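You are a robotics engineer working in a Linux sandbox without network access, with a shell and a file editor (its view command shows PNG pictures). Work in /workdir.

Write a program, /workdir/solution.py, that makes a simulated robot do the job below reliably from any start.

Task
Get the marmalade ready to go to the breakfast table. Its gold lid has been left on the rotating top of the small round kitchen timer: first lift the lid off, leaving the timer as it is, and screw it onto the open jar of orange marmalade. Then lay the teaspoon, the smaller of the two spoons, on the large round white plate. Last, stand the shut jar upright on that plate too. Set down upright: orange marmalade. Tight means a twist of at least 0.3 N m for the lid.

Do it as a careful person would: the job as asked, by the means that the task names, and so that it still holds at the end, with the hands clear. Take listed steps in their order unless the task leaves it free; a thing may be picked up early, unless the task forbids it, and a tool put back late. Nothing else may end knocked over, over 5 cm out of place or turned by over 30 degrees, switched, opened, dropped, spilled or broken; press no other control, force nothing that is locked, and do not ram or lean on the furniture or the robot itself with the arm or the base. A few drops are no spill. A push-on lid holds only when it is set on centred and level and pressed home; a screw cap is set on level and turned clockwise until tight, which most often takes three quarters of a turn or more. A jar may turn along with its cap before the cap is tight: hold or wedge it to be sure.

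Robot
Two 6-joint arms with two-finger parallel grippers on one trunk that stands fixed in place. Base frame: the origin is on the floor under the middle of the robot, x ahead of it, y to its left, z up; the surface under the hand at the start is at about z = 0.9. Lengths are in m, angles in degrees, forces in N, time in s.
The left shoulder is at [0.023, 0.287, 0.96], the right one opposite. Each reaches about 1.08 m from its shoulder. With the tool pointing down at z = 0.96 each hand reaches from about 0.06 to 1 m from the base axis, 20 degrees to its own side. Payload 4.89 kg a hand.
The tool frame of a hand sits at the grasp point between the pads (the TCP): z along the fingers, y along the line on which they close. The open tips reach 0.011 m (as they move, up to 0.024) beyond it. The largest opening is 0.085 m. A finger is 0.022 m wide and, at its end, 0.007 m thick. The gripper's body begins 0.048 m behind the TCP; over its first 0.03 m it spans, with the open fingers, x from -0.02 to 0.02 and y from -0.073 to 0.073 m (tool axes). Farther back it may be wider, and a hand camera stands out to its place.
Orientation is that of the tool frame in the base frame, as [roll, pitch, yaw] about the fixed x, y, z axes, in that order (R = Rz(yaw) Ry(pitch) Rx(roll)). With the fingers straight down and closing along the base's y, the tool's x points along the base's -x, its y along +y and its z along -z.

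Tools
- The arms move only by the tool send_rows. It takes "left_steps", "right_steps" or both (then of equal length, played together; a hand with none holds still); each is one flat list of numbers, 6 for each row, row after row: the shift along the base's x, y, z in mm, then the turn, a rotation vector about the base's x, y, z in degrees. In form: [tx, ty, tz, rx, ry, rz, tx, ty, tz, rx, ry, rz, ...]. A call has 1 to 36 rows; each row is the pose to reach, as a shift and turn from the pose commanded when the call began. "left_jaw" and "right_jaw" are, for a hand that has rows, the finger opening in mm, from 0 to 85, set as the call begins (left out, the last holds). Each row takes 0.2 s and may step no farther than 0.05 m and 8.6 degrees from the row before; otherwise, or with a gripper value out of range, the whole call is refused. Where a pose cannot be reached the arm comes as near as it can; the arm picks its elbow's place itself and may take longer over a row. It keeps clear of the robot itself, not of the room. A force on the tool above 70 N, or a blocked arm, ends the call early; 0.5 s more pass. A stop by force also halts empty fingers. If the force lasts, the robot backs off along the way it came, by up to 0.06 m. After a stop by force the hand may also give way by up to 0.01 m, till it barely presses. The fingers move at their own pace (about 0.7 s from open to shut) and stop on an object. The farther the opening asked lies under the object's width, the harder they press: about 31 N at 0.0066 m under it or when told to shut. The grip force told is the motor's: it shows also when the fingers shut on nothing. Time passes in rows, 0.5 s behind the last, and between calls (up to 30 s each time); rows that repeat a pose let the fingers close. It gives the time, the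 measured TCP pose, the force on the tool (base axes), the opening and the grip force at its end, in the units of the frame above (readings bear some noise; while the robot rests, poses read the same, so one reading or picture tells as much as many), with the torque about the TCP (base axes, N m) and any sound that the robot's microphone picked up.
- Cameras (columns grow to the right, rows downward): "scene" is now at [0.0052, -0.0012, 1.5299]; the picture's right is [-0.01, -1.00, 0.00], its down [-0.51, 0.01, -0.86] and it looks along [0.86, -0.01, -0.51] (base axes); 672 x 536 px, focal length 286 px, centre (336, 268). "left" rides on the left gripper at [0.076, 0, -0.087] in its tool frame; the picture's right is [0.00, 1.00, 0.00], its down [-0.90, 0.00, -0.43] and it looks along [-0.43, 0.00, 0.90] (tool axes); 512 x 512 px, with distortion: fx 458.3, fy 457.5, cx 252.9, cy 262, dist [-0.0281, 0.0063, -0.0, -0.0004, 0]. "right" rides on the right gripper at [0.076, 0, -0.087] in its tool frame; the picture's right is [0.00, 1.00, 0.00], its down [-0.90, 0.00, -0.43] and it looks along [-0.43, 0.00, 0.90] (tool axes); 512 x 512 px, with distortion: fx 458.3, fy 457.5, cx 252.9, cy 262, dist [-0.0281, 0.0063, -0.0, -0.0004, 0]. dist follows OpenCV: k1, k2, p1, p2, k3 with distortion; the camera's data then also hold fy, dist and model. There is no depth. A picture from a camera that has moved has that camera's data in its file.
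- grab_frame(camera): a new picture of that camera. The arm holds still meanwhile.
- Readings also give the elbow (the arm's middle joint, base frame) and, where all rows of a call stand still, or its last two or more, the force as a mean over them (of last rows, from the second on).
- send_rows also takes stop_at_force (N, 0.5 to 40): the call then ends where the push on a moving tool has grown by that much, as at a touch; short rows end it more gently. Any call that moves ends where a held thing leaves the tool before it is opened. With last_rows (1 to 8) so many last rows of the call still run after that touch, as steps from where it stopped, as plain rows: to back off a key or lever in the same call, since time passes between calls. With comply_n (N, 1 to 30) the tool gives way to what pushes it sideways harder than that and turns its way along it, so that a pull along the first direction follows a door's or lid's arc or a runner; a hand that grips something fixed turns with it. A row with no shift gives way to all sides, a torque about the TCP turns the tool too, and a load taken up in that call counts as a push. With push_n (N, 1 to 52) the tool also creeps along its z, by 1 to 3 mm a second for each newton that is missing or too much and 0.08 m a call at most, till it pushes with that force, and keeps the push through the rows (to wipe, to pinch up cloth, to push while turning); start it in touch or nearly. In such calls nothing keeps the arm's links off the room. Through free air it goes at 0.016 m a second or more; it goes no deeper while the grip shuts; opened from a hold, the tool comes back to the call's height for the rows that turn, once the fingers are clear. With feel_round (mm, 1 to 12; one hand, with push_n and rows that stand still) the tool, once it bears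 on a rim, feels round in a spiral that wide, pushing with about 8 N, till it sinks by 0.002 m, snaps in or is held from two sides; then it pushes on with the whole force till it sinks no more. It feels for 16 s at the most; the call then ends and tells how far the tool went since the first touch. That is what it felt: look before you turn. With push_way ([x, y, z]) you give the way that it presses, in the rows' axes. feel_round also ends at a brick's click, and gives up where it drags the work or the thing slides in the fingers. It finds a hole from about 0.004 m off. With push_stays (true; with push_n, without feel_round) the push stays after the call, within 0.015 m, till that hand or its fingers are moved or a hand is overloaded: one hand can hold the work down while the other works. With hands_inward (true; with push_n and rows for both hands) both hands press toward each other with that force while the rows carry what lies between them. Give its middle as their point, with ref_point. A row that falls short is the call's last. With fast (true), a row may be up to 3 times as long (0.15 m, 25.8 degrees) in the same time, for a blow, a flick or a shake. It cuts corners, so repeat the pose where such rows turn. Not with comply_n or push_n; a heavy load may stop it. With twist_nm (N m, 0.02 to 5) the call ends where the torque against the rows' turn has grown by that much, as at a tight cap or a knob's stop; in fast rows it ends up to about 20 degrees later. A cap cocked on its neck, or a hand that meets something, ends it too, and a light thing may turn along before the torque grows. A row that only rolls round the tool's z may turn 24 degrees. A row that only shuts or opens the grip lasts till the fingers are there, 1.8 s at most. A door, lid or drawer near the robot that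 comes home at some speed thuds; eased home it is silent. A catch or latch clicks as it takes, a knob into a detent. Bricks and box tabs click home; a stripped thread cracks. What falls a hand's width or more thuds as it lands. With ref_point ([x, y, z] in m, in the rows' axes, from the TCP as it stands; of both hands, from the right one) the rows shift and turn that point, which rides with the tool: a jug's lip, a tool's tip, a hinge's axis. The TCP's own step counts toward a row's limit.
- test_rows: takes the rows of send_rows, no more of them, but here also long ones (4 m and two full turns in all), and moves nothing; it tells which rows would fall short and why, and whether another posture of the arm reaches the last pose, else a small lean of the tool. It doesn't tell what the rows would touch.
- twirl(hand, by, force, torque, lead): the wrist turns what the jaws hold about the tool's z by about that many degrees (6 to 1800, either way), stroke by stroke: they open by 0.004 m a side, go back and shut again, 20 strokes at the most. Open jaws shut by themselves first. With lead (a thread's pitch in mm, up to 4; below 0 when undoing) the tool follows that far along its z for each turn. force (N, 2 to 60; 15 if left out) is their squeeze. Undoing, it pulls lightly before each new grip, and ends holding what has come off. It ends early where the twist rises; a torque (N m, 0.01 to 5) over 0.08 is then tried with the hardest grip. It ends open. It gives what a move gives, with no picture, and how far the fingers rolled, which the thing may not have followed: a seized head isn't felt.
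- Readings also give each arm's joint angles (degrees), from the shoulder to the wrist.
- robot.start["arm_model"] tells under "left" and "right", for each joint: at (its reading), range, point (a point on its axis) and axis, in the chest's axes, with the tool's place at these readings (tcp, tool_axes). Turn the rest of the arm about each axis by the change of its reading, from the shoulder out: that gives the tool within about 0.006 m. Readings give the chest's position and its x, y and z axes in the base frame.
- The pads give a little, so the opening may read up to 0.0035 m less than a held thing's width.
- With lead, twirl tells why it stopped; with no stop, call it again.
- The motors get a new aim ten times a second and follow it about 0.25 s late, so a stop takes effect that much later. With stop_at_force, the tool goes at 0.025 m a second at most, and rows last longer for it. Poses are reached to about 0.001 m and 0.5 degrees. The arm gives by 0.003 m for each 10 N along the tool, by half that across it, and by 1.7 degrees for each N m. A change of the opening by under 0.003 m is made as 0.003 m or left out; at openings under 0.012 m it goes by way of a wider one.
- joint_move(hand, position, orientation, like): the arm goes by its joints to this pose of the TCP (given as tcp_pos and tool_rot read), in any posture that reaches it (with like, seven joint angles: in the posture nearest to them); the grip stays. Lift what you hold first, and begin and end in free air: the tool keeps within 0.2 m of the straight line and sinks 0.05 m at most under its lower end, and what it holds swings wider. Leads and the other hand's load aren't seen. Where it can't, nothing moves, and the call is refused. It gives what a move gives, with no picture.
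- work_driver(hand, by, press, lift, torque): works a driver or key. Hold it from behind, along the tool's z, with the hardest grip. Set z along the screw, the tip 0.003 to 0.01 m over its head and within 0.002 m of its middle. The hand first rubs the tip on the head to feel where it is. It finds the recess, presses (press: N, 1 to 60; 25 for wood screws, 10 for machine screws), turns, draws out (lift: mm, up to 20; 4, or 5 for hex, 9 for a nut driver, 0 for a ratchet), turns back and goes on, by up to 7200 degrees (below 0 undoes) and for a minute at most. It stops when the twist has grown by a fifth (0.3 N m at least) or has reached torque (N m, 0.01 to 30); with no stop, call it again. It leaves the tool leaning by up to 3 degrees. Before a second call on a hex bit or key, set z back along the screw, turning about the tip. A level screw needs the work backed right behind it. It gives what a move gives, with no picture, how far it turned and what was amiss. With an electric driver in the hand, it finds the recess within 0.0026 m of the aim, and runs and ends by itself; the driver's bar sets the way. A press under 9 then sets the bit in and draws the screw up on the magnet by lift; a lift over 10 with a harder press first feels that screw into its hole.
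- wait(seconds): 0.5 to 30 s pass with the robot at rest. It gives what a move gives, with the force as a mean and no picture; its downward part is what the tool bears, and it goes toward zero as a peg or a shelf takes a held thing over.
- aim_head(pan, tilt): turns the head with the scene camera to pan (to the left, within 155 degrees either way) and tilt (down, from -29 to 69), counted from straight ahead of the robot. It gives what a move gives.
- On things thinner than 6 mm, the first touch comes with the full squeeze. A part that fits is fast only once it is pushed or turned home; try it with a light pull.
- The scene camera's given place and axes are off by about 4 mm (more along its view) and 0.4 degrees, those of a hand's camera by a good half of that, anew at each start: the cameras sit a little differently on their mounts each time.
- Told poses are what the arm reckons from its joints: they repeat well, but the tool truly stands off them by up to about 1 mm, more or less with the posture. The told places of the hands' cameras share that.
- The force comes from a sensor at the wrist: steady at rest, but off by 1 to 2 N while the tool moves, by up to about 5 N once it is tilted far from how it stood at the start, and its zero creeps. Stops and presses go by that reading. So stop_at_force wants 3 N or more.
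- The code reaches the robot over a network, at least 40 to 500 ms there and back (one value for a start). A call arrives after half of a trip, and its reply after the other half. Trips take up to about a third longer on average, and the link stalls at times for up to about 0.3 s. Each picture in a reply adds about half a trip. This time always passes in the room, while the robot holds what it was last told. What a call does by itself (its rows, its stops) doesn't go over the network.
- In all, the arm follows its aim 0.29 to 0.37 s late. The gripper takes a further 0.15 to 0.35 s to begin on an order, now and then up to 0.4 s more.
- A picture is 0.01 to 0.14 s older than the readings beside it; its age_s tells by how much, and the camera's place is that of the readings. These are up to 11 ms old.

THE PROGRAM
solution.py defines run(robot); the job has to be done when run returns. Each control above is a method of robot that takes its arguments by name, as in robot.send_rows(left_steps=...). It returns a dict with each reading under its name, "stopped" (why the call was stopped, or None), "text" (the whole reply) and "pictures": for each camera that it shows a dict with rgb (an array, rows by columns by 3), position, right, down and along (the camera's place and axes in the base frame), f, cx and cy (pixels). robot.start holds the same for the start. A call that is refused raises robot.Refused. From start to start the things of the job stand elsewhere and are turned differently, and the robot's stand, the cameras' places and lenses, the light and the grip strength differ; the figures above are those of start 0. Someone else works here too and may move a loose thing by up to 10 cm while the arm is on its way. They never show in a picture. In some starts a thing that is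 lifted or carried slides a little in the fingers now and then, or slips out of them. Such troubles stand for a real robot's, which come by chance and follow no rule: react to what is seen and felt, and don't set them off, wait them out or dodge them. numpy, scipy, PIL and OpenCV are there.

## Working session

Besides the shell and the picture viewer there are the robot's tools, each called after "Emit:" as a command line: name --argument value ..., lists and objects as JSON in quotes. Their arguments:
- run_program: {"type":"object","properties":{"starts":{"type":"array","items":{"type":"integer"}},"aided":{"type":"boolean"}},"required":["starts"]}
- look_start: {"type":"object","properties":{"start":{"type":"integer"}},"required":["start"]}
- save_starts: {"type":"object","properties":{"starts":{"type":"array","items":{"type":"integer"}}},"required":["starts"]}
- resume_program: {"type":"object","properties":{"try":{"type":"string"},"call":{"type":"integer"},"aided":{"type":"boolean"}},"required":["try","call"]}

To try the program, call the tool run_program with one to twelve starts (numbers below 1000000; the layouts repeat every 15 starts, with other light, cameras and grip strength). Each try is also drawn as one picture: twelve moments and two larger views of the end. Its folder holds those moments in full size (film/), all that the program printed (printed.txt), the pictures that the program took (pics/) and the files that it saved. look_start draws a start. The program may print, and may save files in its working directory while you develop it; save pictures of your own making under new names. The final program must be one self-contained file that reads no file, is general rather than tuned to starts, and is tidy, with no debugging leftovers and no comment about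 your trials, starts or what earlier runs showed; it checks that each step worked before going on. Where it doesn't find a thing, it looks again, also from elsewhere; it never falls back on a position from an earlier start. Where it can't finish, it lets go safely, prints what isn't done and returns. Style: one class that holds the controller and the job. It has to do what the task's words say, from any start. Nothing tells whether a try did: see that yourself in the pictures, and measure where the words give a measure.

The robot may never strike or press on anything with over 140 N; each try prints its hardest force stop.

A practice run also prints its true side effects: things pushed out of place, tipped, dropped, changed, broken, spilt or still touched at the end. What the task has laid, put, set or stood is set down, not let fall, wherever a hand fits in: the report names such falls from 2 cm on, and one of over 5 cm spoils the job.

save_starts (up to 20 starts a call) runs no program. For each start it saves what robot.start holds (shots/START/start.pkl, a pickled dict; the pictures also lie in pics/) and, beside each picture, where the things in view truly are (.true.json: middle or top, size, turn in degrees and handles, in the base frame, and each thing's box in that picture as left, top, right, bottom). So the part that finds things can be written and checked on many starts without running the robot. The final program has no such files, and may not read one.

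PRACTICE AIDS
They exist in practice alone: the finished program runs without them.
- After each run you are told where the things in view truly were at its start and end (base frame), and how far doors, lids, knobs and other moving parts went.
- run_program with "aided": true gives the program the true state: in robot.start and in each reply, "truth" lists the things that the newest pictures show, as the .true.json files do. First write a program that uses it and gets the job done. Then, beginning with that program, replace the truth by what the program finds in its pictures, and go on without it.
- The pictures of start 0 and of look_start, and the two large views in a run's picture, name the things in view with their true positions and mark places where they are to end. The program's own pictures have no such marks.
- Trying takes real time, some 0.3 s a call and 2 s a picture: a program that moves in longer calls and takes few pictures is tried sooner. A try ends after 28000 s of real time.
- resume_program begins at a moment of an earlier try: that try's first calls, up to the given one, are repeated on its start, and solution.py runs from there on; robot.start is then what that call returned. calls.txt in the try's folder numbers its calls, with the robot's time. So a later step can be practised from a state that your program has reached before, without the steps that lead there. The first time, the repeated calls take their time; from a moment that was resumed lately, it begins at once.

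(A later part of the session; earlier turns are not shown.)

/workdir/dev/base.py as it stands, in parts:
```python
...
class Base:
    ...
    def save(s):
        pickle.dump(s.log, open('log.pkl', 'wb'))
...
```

Emit:
run_program --starts '[9012,9013,9014,9315,9331,9347,9363,9379,9395,9411,9427,9443]' --aided false

```text
start 9012: the program ran to its end; ended at 346 s after 164 calls; force stops 0; side effects: none; picture: runs/058_start9012/film.png
truly, at the start (base frame, m): orange marmalade jar middle [0.576, 0.048, 0.951], turned -15.0 degrees; teaspoon middle [0.796, -0.164, 0.907], turned 8.0 degrees; dinner plate middle [0.852, 0.021, 0.912], turned 91.0 degrees; kitchen timer middle [0.619, 0.174, 0.917], turned 120.0 degrees; lid middle [0.619, 0.174, 0.964], turned 120.0 degrees; dial middle [0.619, 0.174, 0.948], turned to 0.0 degrees (shut 0.0, open 355.0); mug middle [0.84, -0.32, 0.947], turned -125.0 degrees; tumbler middle [0.7, -0.52, 0.946], turned -90.0 degrees
truly, at the end (base frame, m): orange marmalade jar middle [0.872, 0.041, 0.958], turned -15.0 degrees; teaspoon middle [0.822, -0.009, 0.913], turned 137.0 degrees; dinner plate middle [0.852, 0.021, 0.912], turned 91.0 degrees; kitchen timer middle [0.619, 0.174, 0.917], turned 120.0 degrees; tumbler middle [0.7, -0.52, 0.946], turned -90.0 degrees; dial middle [0.619, 0.174, 0.948], turned to 0.0 degrees (shut 0.0, open 355.0)
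truly, parts that move: dial turns from 0 (shut) to 355 (open) degrees: 0 at the start, 0 to 0 on the way, 0 at the end; cutlery drawer slides from 0 (shut) to 400 (open) mm: 0 at the start, 0 to 0 on the way, 0 at the end; utensil drawer slides from 0 (shut) to 400 (open) mm: 0 at the start, 0 to 0 on the way, 0 at the end; kettle lid turns from 0 (shut) to 82 (open) degrees: -0 at the start, -0 to -0 on the way, -0 at the end; kettle switch turns from 0 (shut) to 14 (open) degrees: 0 at the start, 0 to 0 on the way, 0 at the end
Done: the jar is shut tight and stands on the plate beside the teaspoon.

start 9013: the program ran to its end; ended at 365 s after 162 calls; force stops 0; side effects: none; picture: runs/058_start9013/film.png
truly, at the start (base frame, m): orange marmalade jar middle [0.51, 0.019, 0.951], turned 31.0 degrees; teaspoon middle [0.598, -0.178, 0.907], turned -168.0 degrees; dinner plate middle [0.8, 0.01, 0.912], turned -90.0 degrees; kitchen timer middle [0.65, 0.244, 0.917], turned -118.0 degrees; lid middle [0.65, 0.244, 0.964], turned -118.0 degrees; dial middle [0.65, 0.244, 0.948], turned to 0.0 degrees (shut 0.0, open 355.0); spoon middle [0.805, 0.385, 0.909], turned -16.0 degrees; cereal bowl middle [0.865, 0.265, 0.934], turned -90.0 degrees; fork middle [0.825, 0.475, 0.911], turned 18.0 degrees; mug middle [0.79, -0.32, 0.947], turned -125.0 degrees; cutlery drawer middle [0.659, 0.2, 0.754], slid to 0.0 (shut 0.0, open 0.4); milk pan middle [0.81, 0.67, 0.949], turned 90.0 degrees; tumbler middle [0.65, -0.52, 0.946], turned -90.0 degrees
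truly, at the end (base frame, m): orange marmalade jar middle [0.822, 0.03, 0.958], turned 31.0 degrees; teaspoon middle [0.776, -0.026, 0.914], turned 145.0 degrees; dinner plate middle [0.8, 0.01, 0.912], turned -90.0 degrees; kitchen timer middle [0.65, 0.244, 0.917], turned -118.0 degrees; tumbler middle [0.65, -0.52, 0.946], turned -90.0 degrees; dial middle [0.65, 0.244, 0.948], turned to 0.0 degrees (shut 0.0, open 355.0); dish brush middle [0.78, -0.55, 0.92], turned -82.0 degrees
truly, parts that move: dial turns from 0 (shut) to 355 (open) degrees: 0 at the start, 0 to 0 on the way, 0 at the end; cutlery drawer slides from 0 (shut) to 400 (open) mm: 0 at the start, 0 to 0 on the way, 0 at the end; utensil drawer slides from 0 (shut) to 400 (open) mm: 0 at the start, 0 to 0 on the way, 0 at the end; kettle lid turns from 0 (shut) to 82 (open) degrees: -0 at the start, -0 to -0 on the way, -0 at the end; kettle switch turns from 0 (shut) to 14 (open) degrees: 0 at the start, 0 to 0 on the way, 0 at the end
Done: the jar is shut tight and stands on the plate beside the teaspoon.

start 9014: the program ran to its end; ended at 384 s after 165 calls; force stops 0; side effects: none; picture: runs/058_start9014/film.png
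truly, at the start (base frame, m): orange marmalade jar middle [0.573, 0.029, 0.951], turned 114.0 degrees; teaspoon middle [0.612, -0.234, 0.907], turned -72.0 degrees; dinner plate middle [0.876, 0.026, 0.912], turned 180.0 degrees; kitchen timer middle [0.792, 0.261, 0.917], turned -169.0 degrees; lid middle [0.792, 0.261, 0.964], turned -170.0 degrees; dial middle [0.792, 0.261, 0.948], turned to 0.0 degrees (shut 0.0, open 355.0)
truly, at the end (base frame, m): orange marmalade jar middle [0.898, 0.043, 0.958], turned 114.0 degrees; teaspoon middle [0.847, -0.007, 0.914], turned -42.0 degrees; dinner plate middle [0.876, 0.026, 0.912], turned 180.0 degrees; kitchen timer middle [0.792, 0.261, 0.917], turned -170.0 degrees; tumbler middle [0.7, -0.52, 0.946], turned -90.0 degrees
truly, parts that move: dial turns from 0 (shut) to 355 (open) degrees: 0 at the start, 0 to 0 on the way, 0 at the end; cutlery drawer slides from 0 (shut) to 400 (open) mm: 0 at the start, 0 to 0 on the way, 0 at the end; utensil drawer slides from 0 (shut) to 400 (open) mm: 0 at the start, 0 to 0 on the way, 0 at the end; kettle lid turns from 0 (shut) to 82 (open) degrees: -0 at the start, -0 to -0 on the way, -0 at the end; kettle switch turns from 0 (shut) to 14 (open) degrees: 0 at the start, 0 to 0 on the way, 0 at the end; food cupboard door turns from 0 (shut) to 100 (open) degrees: 0 at the start, 0 to 0 on the way, 0 at the end
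Done: the jar is shut tight and stands on the plate beside the teaspoon.

start 9315: the program ran to its end; ended at 405 s after 164 calls; force stops 0; side effects: none; picture: runs/058_start9315/film.png
truly, at the start (base frame, m): orange marmalade jar middle [0.6, -0.013, 0.951], turned 6.0 degrees; teaspoon middle [0.561, -0.205, 0.907], turned -109.0 degrees; dinner plate middle [0.85, -0.04, 0.912], turned -90.0 degrees; kitchen timer middle [0.619, 0.137, 0.917], turned -70.0 degrees; lid middle [0.619, 0.137, 0.964], turned -70.0 degrees; dial middle [0.619, 0.137, 0.948], turned to 0.0 degrees (shut 0.0, open 355.0); mug middle [0.84, -0.37, 0.947], turned -125.0 degrees
truly, at the end (base frame, m): orange marmalade jar middle [0.87, -0.021, 0.958], turned 6.0 degrees; teaspoon middle [0.826, -0.073, 0.913], turned 143.0 degrees; dinner plate middle [0.85, -0.04, 0.912], turned -90.0 degrees; kitchen timer middle [0.619, 0.137, 0.917], turned -70.0 degrees; tumbler middle [0.7, -0.57, 0.946], turned -90.0 degrees; dial middle [0.619, 0.137, 0.948], turned to -0.0 degrees (shut 0.0, open 355.0)
truly, parts that move: dial turns from 0 (shut) to 355 (open) degrees: 0 at the start, 0 to 0 on the way, -0 at the end; cutlery drawer slides from 0 (shut) to 400 (open) mm: 0 at the start, 0 to 0 on the way, 0 at the end; utensil drawer slides from 0 (shut) to 400 (open) mm: 0 at the start, 0 to 0 on the way, 0 at the end; kettle lid turns from 0 (shut) to 82 (open) degrees: -0 at the start, -0 to -0 on the way, -0 at the end; kettle switch turns from 0 (shut) to 14 (open) degrees: 0 at the start, 0 to 0 on the way, 0 at the end; food cupboard door turns from 0 (shut) to 100 (open) degrees: 0 at the start, 0 to 0 on the way, 0 at the end
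Done: the jar is shut tight and stands on the plate beside the teaspoon.

start 9331: the program ran to its end; ended at 350 s after 162 calls; force stops 0; side effects: none; picture: runs/058_start9331/film.png
truly, at the start (base frame, m): orange marmalade jar middle [0.596, 0.056, 0.951], turned -51.0 degrees; teaspoon middle [0.609, -0.226, 0.907], turned -115.0 degrees; dinner plate middle [0.807, 0.04, 0.912], turned 90.0 degrees; kitchen timer middle [0.659, 0.302, 0.917], turned -100.0 degrees; lid middle [0.659, 0.302, 0.964], turned -100.0 degrees; dial middle [0.659, 0.302, 0.948], turned to 0.0 degrees (shut 0.0, open 355.0); tumbler middle [0.65, -0.47, 0.946], turned -90.0 degrees; mug middle [0.79, -0.27, 0.947], turned -125.0 degrees
truly, at the end (base frame, m): orange marmalade jar middle [0.828, 0.061, 0.958], turned -51.0 degrees; teaspoon middle [0.778, 0.011, 0.914], turned -44.0 degrees; dinner plate middle [0.807, 0.04, 0.912], turned 90.0 degrees; kitchen timer middle [0.659, 0.302, 0.917], turned -100.0 degrees; tumbler middle [0.65, -0.47, 0.946], turned -90.0 degrees; dial middle [0.659, 0.302, 0.948], turned to 0.0 degrees (shut 0.0, open 355.0); dish brush middle [0.78, -0.5, 0.92], turned -82.0 degrees
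truly, parts that move: dial turns from 0 (shut) to 355 (open) degrees: 0 at the start, 0 to 0 on the way, 0 at the end; cutlery drawer slides from 0 (shut) to 400 (open) mm: 0 at the start, 0 to 0 on the way, 0 at the end; kettle switch turns from 0 (shut) to 14 (open) degrees: 0 at the start, 0 to 0 on the way, 0 at the end; utensil drawer slides from 0 (shut) to 400 (open) mm: 0 at the start, 0 to 0 on the way, 0 at the end; kettle lid turns from 0 (shut) to 82 (open) degrees: -0 at the start, -0 to -0 on the way, -0 at the end; food cupboard door turns from 0 (shut) to 100 (open) degrees: 0 at the start, 0 to 0 on the way, 0 at the end
Done: the jar is shut tight and stands on the plate beside the teaspoon.

start 9347: the program ran to its end; ended at 449 s after 207 calls; force stops 0; side effects: none; picture: runs/058_start9347/film.png
truly, at the start (base frame, m): orange marmalade jar middle [0.576, -0.028, 0.951], turned -76.0 degrees; teaspoon middle [0.632, -0.275, 0.907], turned -179.0 degrees; dinner plate middle [0.85, 0.01, 0.912], turned -90.0 degrees; kitchen timer middle [0.709, 0.227, 0.917], turned 62.0 degrees; lid middle [0.709, 0.227, 0.964], turned 62.0 degrees; dial middle [0.709, 0.227, 0.948], turned to 0.0 degrees (shut 0.0, open 355.0); tumbler middle [0.7, -0.52, 0.946], turned -90.0 degrees; mug middle [0.84, -0.32, 0.947], turned -125.0 degrees; dish brush middle [0.83, -0.55, 0.92], turned -82.0 degrees
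truly, at the end (base frame, m): orange marmalade jar middle [0.867, 0.033, 0.958], turned -76.0 degrees; teaspoon middle [0.817, -0.021, 0.915], turned -44.0 degrees; dinner plate middle [0.85, 0.01, 0.912], turned -90.0 degrees; kitchen timer middle [0.709, 0.227, 0.917], turned 62.0 degrees; tumbler middle [0.7, -0.52, 0.946], turned -90.0 degrees; dial middle [0.709, 0.227, 0.948], turned to 0.1 degrees (shut 0.0, open 355.0)
truly, parts that move: dial turns from 0 (shut) to 355 (open) degrees: 0 at the start, 0 to 0.1 on the way, 0.1 at the end; cutlery drawer slides from 0 (shut) to 400 (open) mm: 0 at the start, 0 to 0 on the way, 0 at the end; utensil drawer slides from 0 (shut) to 400 (open) mm: 0 at the start, 0 to 0 on the way, 0 at the end; kettle lid turns from 0 (shut) to 82 (open) degrees: -0 at the start, -0 to -0 on the way, -0 at the end; kettle switch turns from 0 (shut) to 14 (open) degrees: 0 at the start, 0 to 0 on the way, 0 at the end; food cupboard door turns from 0 (shut) to 100 (open) degrees: 0 at the start, 0 to 0 on the way, 0 at the end
Done: the jar is shut tight and stands on the plate beside the teaspoon.

start 9363: the program ran to its end; ended at 352 s after 162 calls; force stops 0; side effects: none; picture: runs/058_start9363/film.png
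truly, at the start (base frame, m): orange marmalade jar middle [0.555, -0.029, 0.951], turned 153.0 degrees; teaspoon middle [0.597, -0.22, 0.907], turned 46.0 degrees; dinner plate middle [0.8, 0.01, 0.912], turned -90.0 degrees; kitchen timer middle [0.54, 0.231, 0.917], turned -23.0 degrees; lid middle [0.54, 0.231, 0.964], turned -23.0 degrees; dial middle [0.54, 0.231, 0.948], turned to 0.0 degrees (shut 0.0, open 355.0); tumbler middle [0.65, -0.52, 0.946], turned -90.0 degrees; mug middle [0.79, -0.32, 0.947], turned -125.0 degrees; dish brush middle [0.78, -0.55, 0.92], turned -82.0 degrees
truly, at the end (base frame, m): orange marmalade jar middle [0.814, 0.034, 0.958], turned 154.0 degrees; teaspoon middle [0.772, -0.02, 0.913], turned -42.0 degrees; dinner plate middle [0.8, 0.01, 0.912], turned -90.0 degrees; kitchen timer middle [0.541, 0.231, 0.917], turned -23.0 degrees; tumbler middle [0.65, -0.52, 0.946], turned -90.0 degrees; dial middle [0.541, 0.231, 0.948], turned to 0.0 degrees (shut 0.0, open 355.0); dish brush middle [0.78, -0.55, 0.92], turned -82.0 degrees
truly, parts that move: dial turns from 0 (shut) to 355 (open) degrees: 0 at the start, 0 to 0 on the way, 0 at the end; cutlery drawer slides from 0 (shut) to 400 (open) mm: 0 at the start, 0 to 0 on the way, 0 at the end; kettle switch turns from 0 (shut) to 14 (open) degrees: 0 at the start, 0 to 0 on the way, 0 at the end; utensil drawer slides from 0 (shut) to 400 (open) mm: 0 at the start, 0 to 0 on the way, 0 at the end; kettle lid turns from 0 (shut) to 82 (open) degrees: -0 at the start, -0 to -0 on the way, -0 at the end; food cupboard door turns from 0 (shut) to 100 (open) degrees: 0 at the start, 0 to 0 on the way, 0 at the end
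Done: the jar is shut tight and stands on the plate beside the teaspoon.

start 9379: the program ran to its end; ended at 497 s after 209 calls; force stops 0; side effects: none; picture: runs/058_start9379/film.png
truly, at the start (base frame, m): orange marmalade jar middle [0.594, -0.023, 0.951], turned 14.0 degrees; teaspoon middle [0.57, -0.265, 0.907], turned 134.0 degrees; dinner plate middle [0.85, -0.04, 0.912], turned -90.0 degrees; kitchen timer middle [0.675, 0.235, 0.917], turned 143.0 degrees; lid middle [0.675, 0.235, 0.964], turned 143.0 degrees; dial middle [0.675, 0.235, 0.948], turned to 0.0 degrees (shut 0.0, open 355.0); mug middle [0.84, -0.37, 0.947], turned -125.0 degrees
truly, at the end (base frame, m): orange marmalade jar middle [0.871, -0.022, 0.958], turned 16.0 degrees; teaspoon middle [0.82, -0.074, 0.916], turned 133.0 degrees; dinner plate middle [0.85, -0.04, 0.912], turned -90.0 degrees; kitchen timer middle [0.675, 0.235, 0.917], turned 143.0 degrees; tumbler middle [0.7, -0.57, 0.946], turned -90.0 degrees; dial middle [0.675, 0.235, 0.948], turned to 0.0 degrees (shut 0.0, open 355.0)
truly, parts that move: dial turns from 0 (shut) to 355 (open) degrees: 0 at the start, 0 to 0 on the way, 0 at the end; cutlery drawer slides from 0 (shut) to 400 (open) mm: 0 at the start, 0 to 0 on the way, 0 at the end; utensil drawer slides from 0 (shut) to 400 (open) mm: 0 at the start, 0 to 0 on the way, 0 at the end; kettle lid turns from 0 (shut) to 82 (open) degrees: -0 at the start, -0 to -0 on the way, -0 at the end; kettle switch turns from 0 (shut) to 14 (open) degrees: 0 at the start, 0 to 0 on the way, 0 at the end; food cupboard door turns from 0 (shut) to 100 (open) degrees: 0 at the start, 0 to 0 on the way, 0 at the end
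Done: the jar is shut tight and stands on the plate beside the teaspoon.

start 9395: the program ran to its end; ended at 585 s after 242 calls; force stops 0; side effects: none; picture: runs/058_start9395/film.png
truly, at the start (base frame, m): orange marmalade jar middle [0.484, -0.084, 0.951], turned -122.0 degrees; teaspoon middle [0.566, -0.103, 0.907], turned -90.0 degrees; dinner plate middle [0.75, -0.04, 0.912], turned -90.0 degrees; kitchen timer middle [0.493, 0.117, 0.917], turned -146.0 degrees; lid middle [0.493, 0.117, 0.964], turned -146.0 degrees; dial middle [0.493, 0.117, 0.948], turned to 0.0 degrees (shut 0.0, open 355.0); mug middle [0.74, -0.37, 0.947], turned -125.0 degrees; tumbler middle [0.6, -0.57, 0.946], turned -90.0 degrees; kettle switch middle [0.903, -0.326, 0.938], turned to 0.0 degrees (shut 0.0, open 14.0); kettle lid middle [1.0, -0.274, 1.115], turned to -0.0 degrees (shut 0.0, open 82.0); mug middle [0.9, -0.468, 0.947], turned -90.0 degrees
truly, at the end (base frame, m): orange marmalade jar middle [0.765, -0.018, 0.958], turned -122.0 degrees; teaspoon middle [0.718, -0.072, 0.913], turned 140.0 degrees; dinner plate middle [0.75, -0.04, 0.912], turned -90.0 degrees; kitchen timer middle [0.493, 0.117, 0.917], turned -146.0 degrees; tumbler middle [0.6, -0.57, 0.946], turned -90.0 degrees; mug middle [0.74, -0.37, 0.947], turned -125.0 degrees; milk pan middle [0.76, 0.62, 0.949], turned 90.0 degrees; dish brush middle [0.73, -0.6, 0.92], turned -82.0 degrees; dial middle [0.493, 0.117, 0.948], turned to 0.0 degrees (shut 0.0, open 355.0)
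truly, parts that move: dial turns from 0 (shut) to 355 (open) degrees: 0 at the start, 0 to 0 on the way, 0 at the end; kettle switch turns from 0 (shut) to 14 (open) degrees: 0 at the start, 0 to 0 on the way, 0 at the end; kettle lid turns from 0 (shut) to 82 (open) degrees: -0 at the start, -0 to -0 on the way, -0 at the end; cutlery drawer slides from 0 (shut) to 400 (open) mm: 0 at the start, 0 to 0 on the way, 0 at the end; utensil drawer slides from 0 (shut) to 400 (open) mm: 0 at the start, 0 to 0 on the way, 0 at the end
Done: the jar is shut tight and stands on the plate beside the teaspoon.

start 9411: the program ran to its end; ended at 532 s after 235 calls; force stops 0; side effects: none; picture: runs/058_start9411/film.png
truly, at the start (base frame, m): orange marmalade jar middle [0.572, 0.012, 0.951], turned -131.0 degrees; teaspoon middle [0.646, -0.27, 0.907], turned 118.0 degrees; dinner plate middle [0.85, 0.01, 0.912], turned -90.0 degrees; kitchen timer middle [0.719, 0.273, 0.917], turned -65.0 degrees; lid middle [0.719, 0.273, 0.964], turned -65.0 degrees; dial middle [0.719, 0.273, 0.948], turned to 0.0 degrees (shut 0.0, open 355.0); mug middle [0.84, -0.32, 0.947], turned -125.0 degrees
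truly, at the end (base frame, m): orange marmalade jar middle [0.872, 0.027, 0.958], turned -133.0 degrees; teaspoon middle [0.817, -0.021, 0.911], turned 135.0 degrees; dinner plate middle [0.85, 0.01, 0.912], turned -90.0 degrees; kitchen timer middle [0.719, 0.273, 0.917], turned -64.0 degrees; tumbler middle [0.7, -0.52, 0.946], turned -90.0 degrees; dial middle [0.719, 0.273, 0.948], turned to 0.0 degrees (shut 0.0, open 355.0)
truly, parts that move: dial turns from 0 (shut) to 355 (open) degrees: 0 at the start, 0 to 0 on the way, 0 at the end; cutlery drawer slides from 0 (shut) to 400 (open) mm: 0 at the start, 0 to 0 on the way, 0 at the end; utensil drawer slides from 0 (shut) to 400 (open) mm: 0 at the start, 0 to 0 on the way, 0 at the end; kettle lid turns from 0 (shut) to 82 (open) degrees: -0 at the start, -0 to -0 on the way, -0 at the end; kettle switch turns from 0 (shut) to 14 (open) degrees: 0 at the start, 0 to 0 on the way, 0 at the end; food cupboard door turns from 0 (shut) to 100 (open) degrees: 0 at the start, 0 to 0 on the way, 0 at the end
Done: the jar is shut tight and stands on the plate beside the teaspoon.

start 9427: the program ran to its end; ended at 384 s after 162 calls; force stops 0; side effects: none; picture: runs/058_start9427/film.png
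truly, at the start (base frame, m): orange marmalade jar middle [0.471, 0.079, 0.951], turned 73.0 degrees; teaspoon middle [0.481, -0.085, 0.907], turned 40.0 degrees; dinner plate middle [0.717, -0.017, 0.912], turned 87.0 degrees; kitchen timer middle [0.609, 0.324, 0.917], turned 61.0 degrees; lid middle [0.609, 0.324, 0.964], turned 60.0 degrees; mug middle [0.74, -0.27, 0.947], turned -125.0 degrees; dial middle [0.609, 0.324, 0.948], turned to 0.0 degrees (shut 0.0, open 355.0); tumbler middle [0.6, -0.47, 0.946], turned -90.0 degrees; kettle switch middle [0.903, -0.225, 0.938], turned to 0.0 degrees (shut 0.0, open 14.0)
truly, at the end (base frame, m): orange marmalade jar middle [0.738, 0.0, 0.958], turned 72.0 degrees; teaspoon middle [0.692, -0.052, 0.913], turned -39.0 degrees; dinner plate middle [0.717, -0.017, 0.912], turned 87.0 degrees; kitchen timer middle [0.609, 0.324, 0.917], turned 60.0 degrees; tumbler middle [0.6, -0.47, 0.946], turned -90.0 degrees; dial middle [0.609, 0.324, 0.948], turned to 0.0 degrees (shut 0.0, open 355.0); dish brush middle [0.73, -0.5, 0.92], turned -82.0 degrees; spoon middle [0.755, 0.435, 0.909], turned -16.0 degrees; mug middle [0.74, -0.27, 0.947], turned -125.0 degrees; milk pan middle [0.76, 0.72, 0.949], turned 90.0 degrees
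truly, parts that move: dial turns from 0 (shut) to 355 (open) degrees: 0 at the start, 0 to 0 on the way, 0 at the end; kettle switch turns from 0 (shut) to 14 (open) degrees: 0 at the start, 0 to 0 on the way, 0 at the end; cutlery drawer slides from 0 (shut) to 400 (open) mm: 0 at the start, 0 to 0 on the way, 0 at the end; utensil drawer slides from 0 (shut) to 400 (open) mm: 0 at the start, 0 to 0 on the way, 0 at the end; kettle lid turns from 0 (shut) to 82 (open) degrees: -0 at the start, -0 to -0 on the way, -0 at the end
Done: the jar is shut tight and stands on the plate beside the teaspoon.

start 9443: the program ran to its end; ended at 360 s after 161 calls; force stops 0; side effects: none; picture: runs/058_start9443/film.png
truly, at the start (base frame, m): orange marmalade jar middle [0.585, 0.029, 0.951], turned -118.0 degrees; teaspoon middle [0.697, -0.206, 0.907], turned 119.0 degrees; dinner plate middle [0.85, 0.06, 0.912], turned -90.0 degrees; kitchen timer middle [0.756, 0.274, 0.917], turned 95.0 degrees; mug middle [0.84, -0.27, 0.947], turned -125.0 degrees; tumbler middle [0.7, -0.47, 0.946], turned -90.0 degrees; lid middle [0.756, 0.274, 0.964], turned 95.0 degrees; dial middle [0.756, 0.274, 0.948], turned to 0.0 degrees (shut 0.0, open 355.0)
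truly, at the end (base frame, m): orange marmalade jar middle [0.868, 0.08, 0.958], turned -118.0 degrees; teaspoon middle [0.826, 0.023, 0.915], turned 143.0 degrees; dinner plate middle [0.85, 0.06, 0.912], turned -90.0 degrees; kitchen timer middle [0.756, 0.274, 0.917], turned 95.0 degrees; tumbler middle [0.7, -0.47, 0.946], turned -90.0 degrees; dial middle [0.756, 0.274, 0.948], turned to 0.0 degrees (shut 0.0, open 355.0)
truly, parts that move: dial turns from 0 (shut) to 355 (open) degrees: 0 at the start, 0 to 0 on the way, 0 at the end; cutlery drawer slides from 0 (shut) to 400 (open) mm: 0 at the start, 0 to 0 on the way, 0 at the end; kettle switch turns from 0 (shut) to 14 (open) degrees: 0 at the start, 0 to 0 on the way, 0 at the end; utensil drawer slides from 0 (shut) to 400 (open) mm: 0 at the start, 0 to 0 on the way, 0 at the end; kettle lid turns from 0 (shut) to 82 (open) degrees: -0 at the start, -0 to -0 on the way, -0 at the end
Done: the jar is shut tight and stands on the plate beside the teaspoon.
```

```bash
cd /workdir && for d in runs/058_start*; do echo -n "${d#*start}: "; ls $d/pics | grep png | sed -E 's/^[0-9]+_(.).*/\1/' | tr -d '\n'; echo; done
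cat > dev/retry_mont2.py <<'EOF'
import sys,glob
from PIL import Image, ImageDraw
run,s=sys.argv[1:3]; a=int(sys.argv[3]); out=sys.argv[4]
fs=[f for f in sorted(glob.glob(f'runs/{run}_start{s}/pics/*.png')) if 'scene' not in f][a:]
S=170;N=10
im=Image.new('RGB',(S*N,S*((len(fs)+N-1)//N)))
d=ImageDraw.Draw(im)
for j,f in enumerate(fs):
    im.paste(Image.open(f).convert('RGB').resize((S,S)),(j%N*S,j//N*S))
    d.text((j%N*S+2,j//N*S+2),s+' '+f.split('/')[-1][:5],fill='yellow')
im.save(out)
EOF
python3 dev/retry_mont2.py 058 9411 19 dev/r1.png; python3 dev/retry_mont2.py 058 9395 19 dev/r2.png; python3 dev/retry_mont2.py 058 9379 19 dev/r3.png; python3 dev/retry_mont2.py 058 9347 10 dev/r4.png
```

```text
9012: lrsslllllllllsllllllllsrssrrrsssrsrslsllllllllssslslllll
9013: lrsslllllllllsllllllllsrssrrrsssrsrslsllllllllssslslllll
9014: lrsslllllllllsllllllllsrssrrrsssrsrslsllllllllssslslllll
9315: lrsslllllllllsllllllllsrssrrrsssrsrslsllllllllssslslllll
9331: lrsslllllllllsllllllllsrssrrrsssrsrslsllllllllssslslllll
9347: lrsslllllllllsllllllllsrssrrrsrsrrrsrsrrrsssrsrslsllllllllssslslllll
9363: lrsslllllllllsllllllllsrssrrrsssrsrslsllllllllssslslllll
9379: lrsslllllllllsllllllllsrssrrrsrsrrrsssrsrslsllllllllslsllllllllssslslllll
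9395: lrsslllllllllsllllllllsrssrlllllsrsrlllllsrsrrrsssrsrslsllllllllslsllllllllssslslllll
9411: lrsslllllllllsllllllllsrssrrrsssrsrrrsssrsrrrsssrsrslslllllllslsllllllllssslslllll
9427: lrsslllllllllsllllllllsrssrrrsssrsrslsllllllllssslslllll
9443: lrsslllllllllsllllllllsrssrrrsssrsrslsllllllllssslslllll
```

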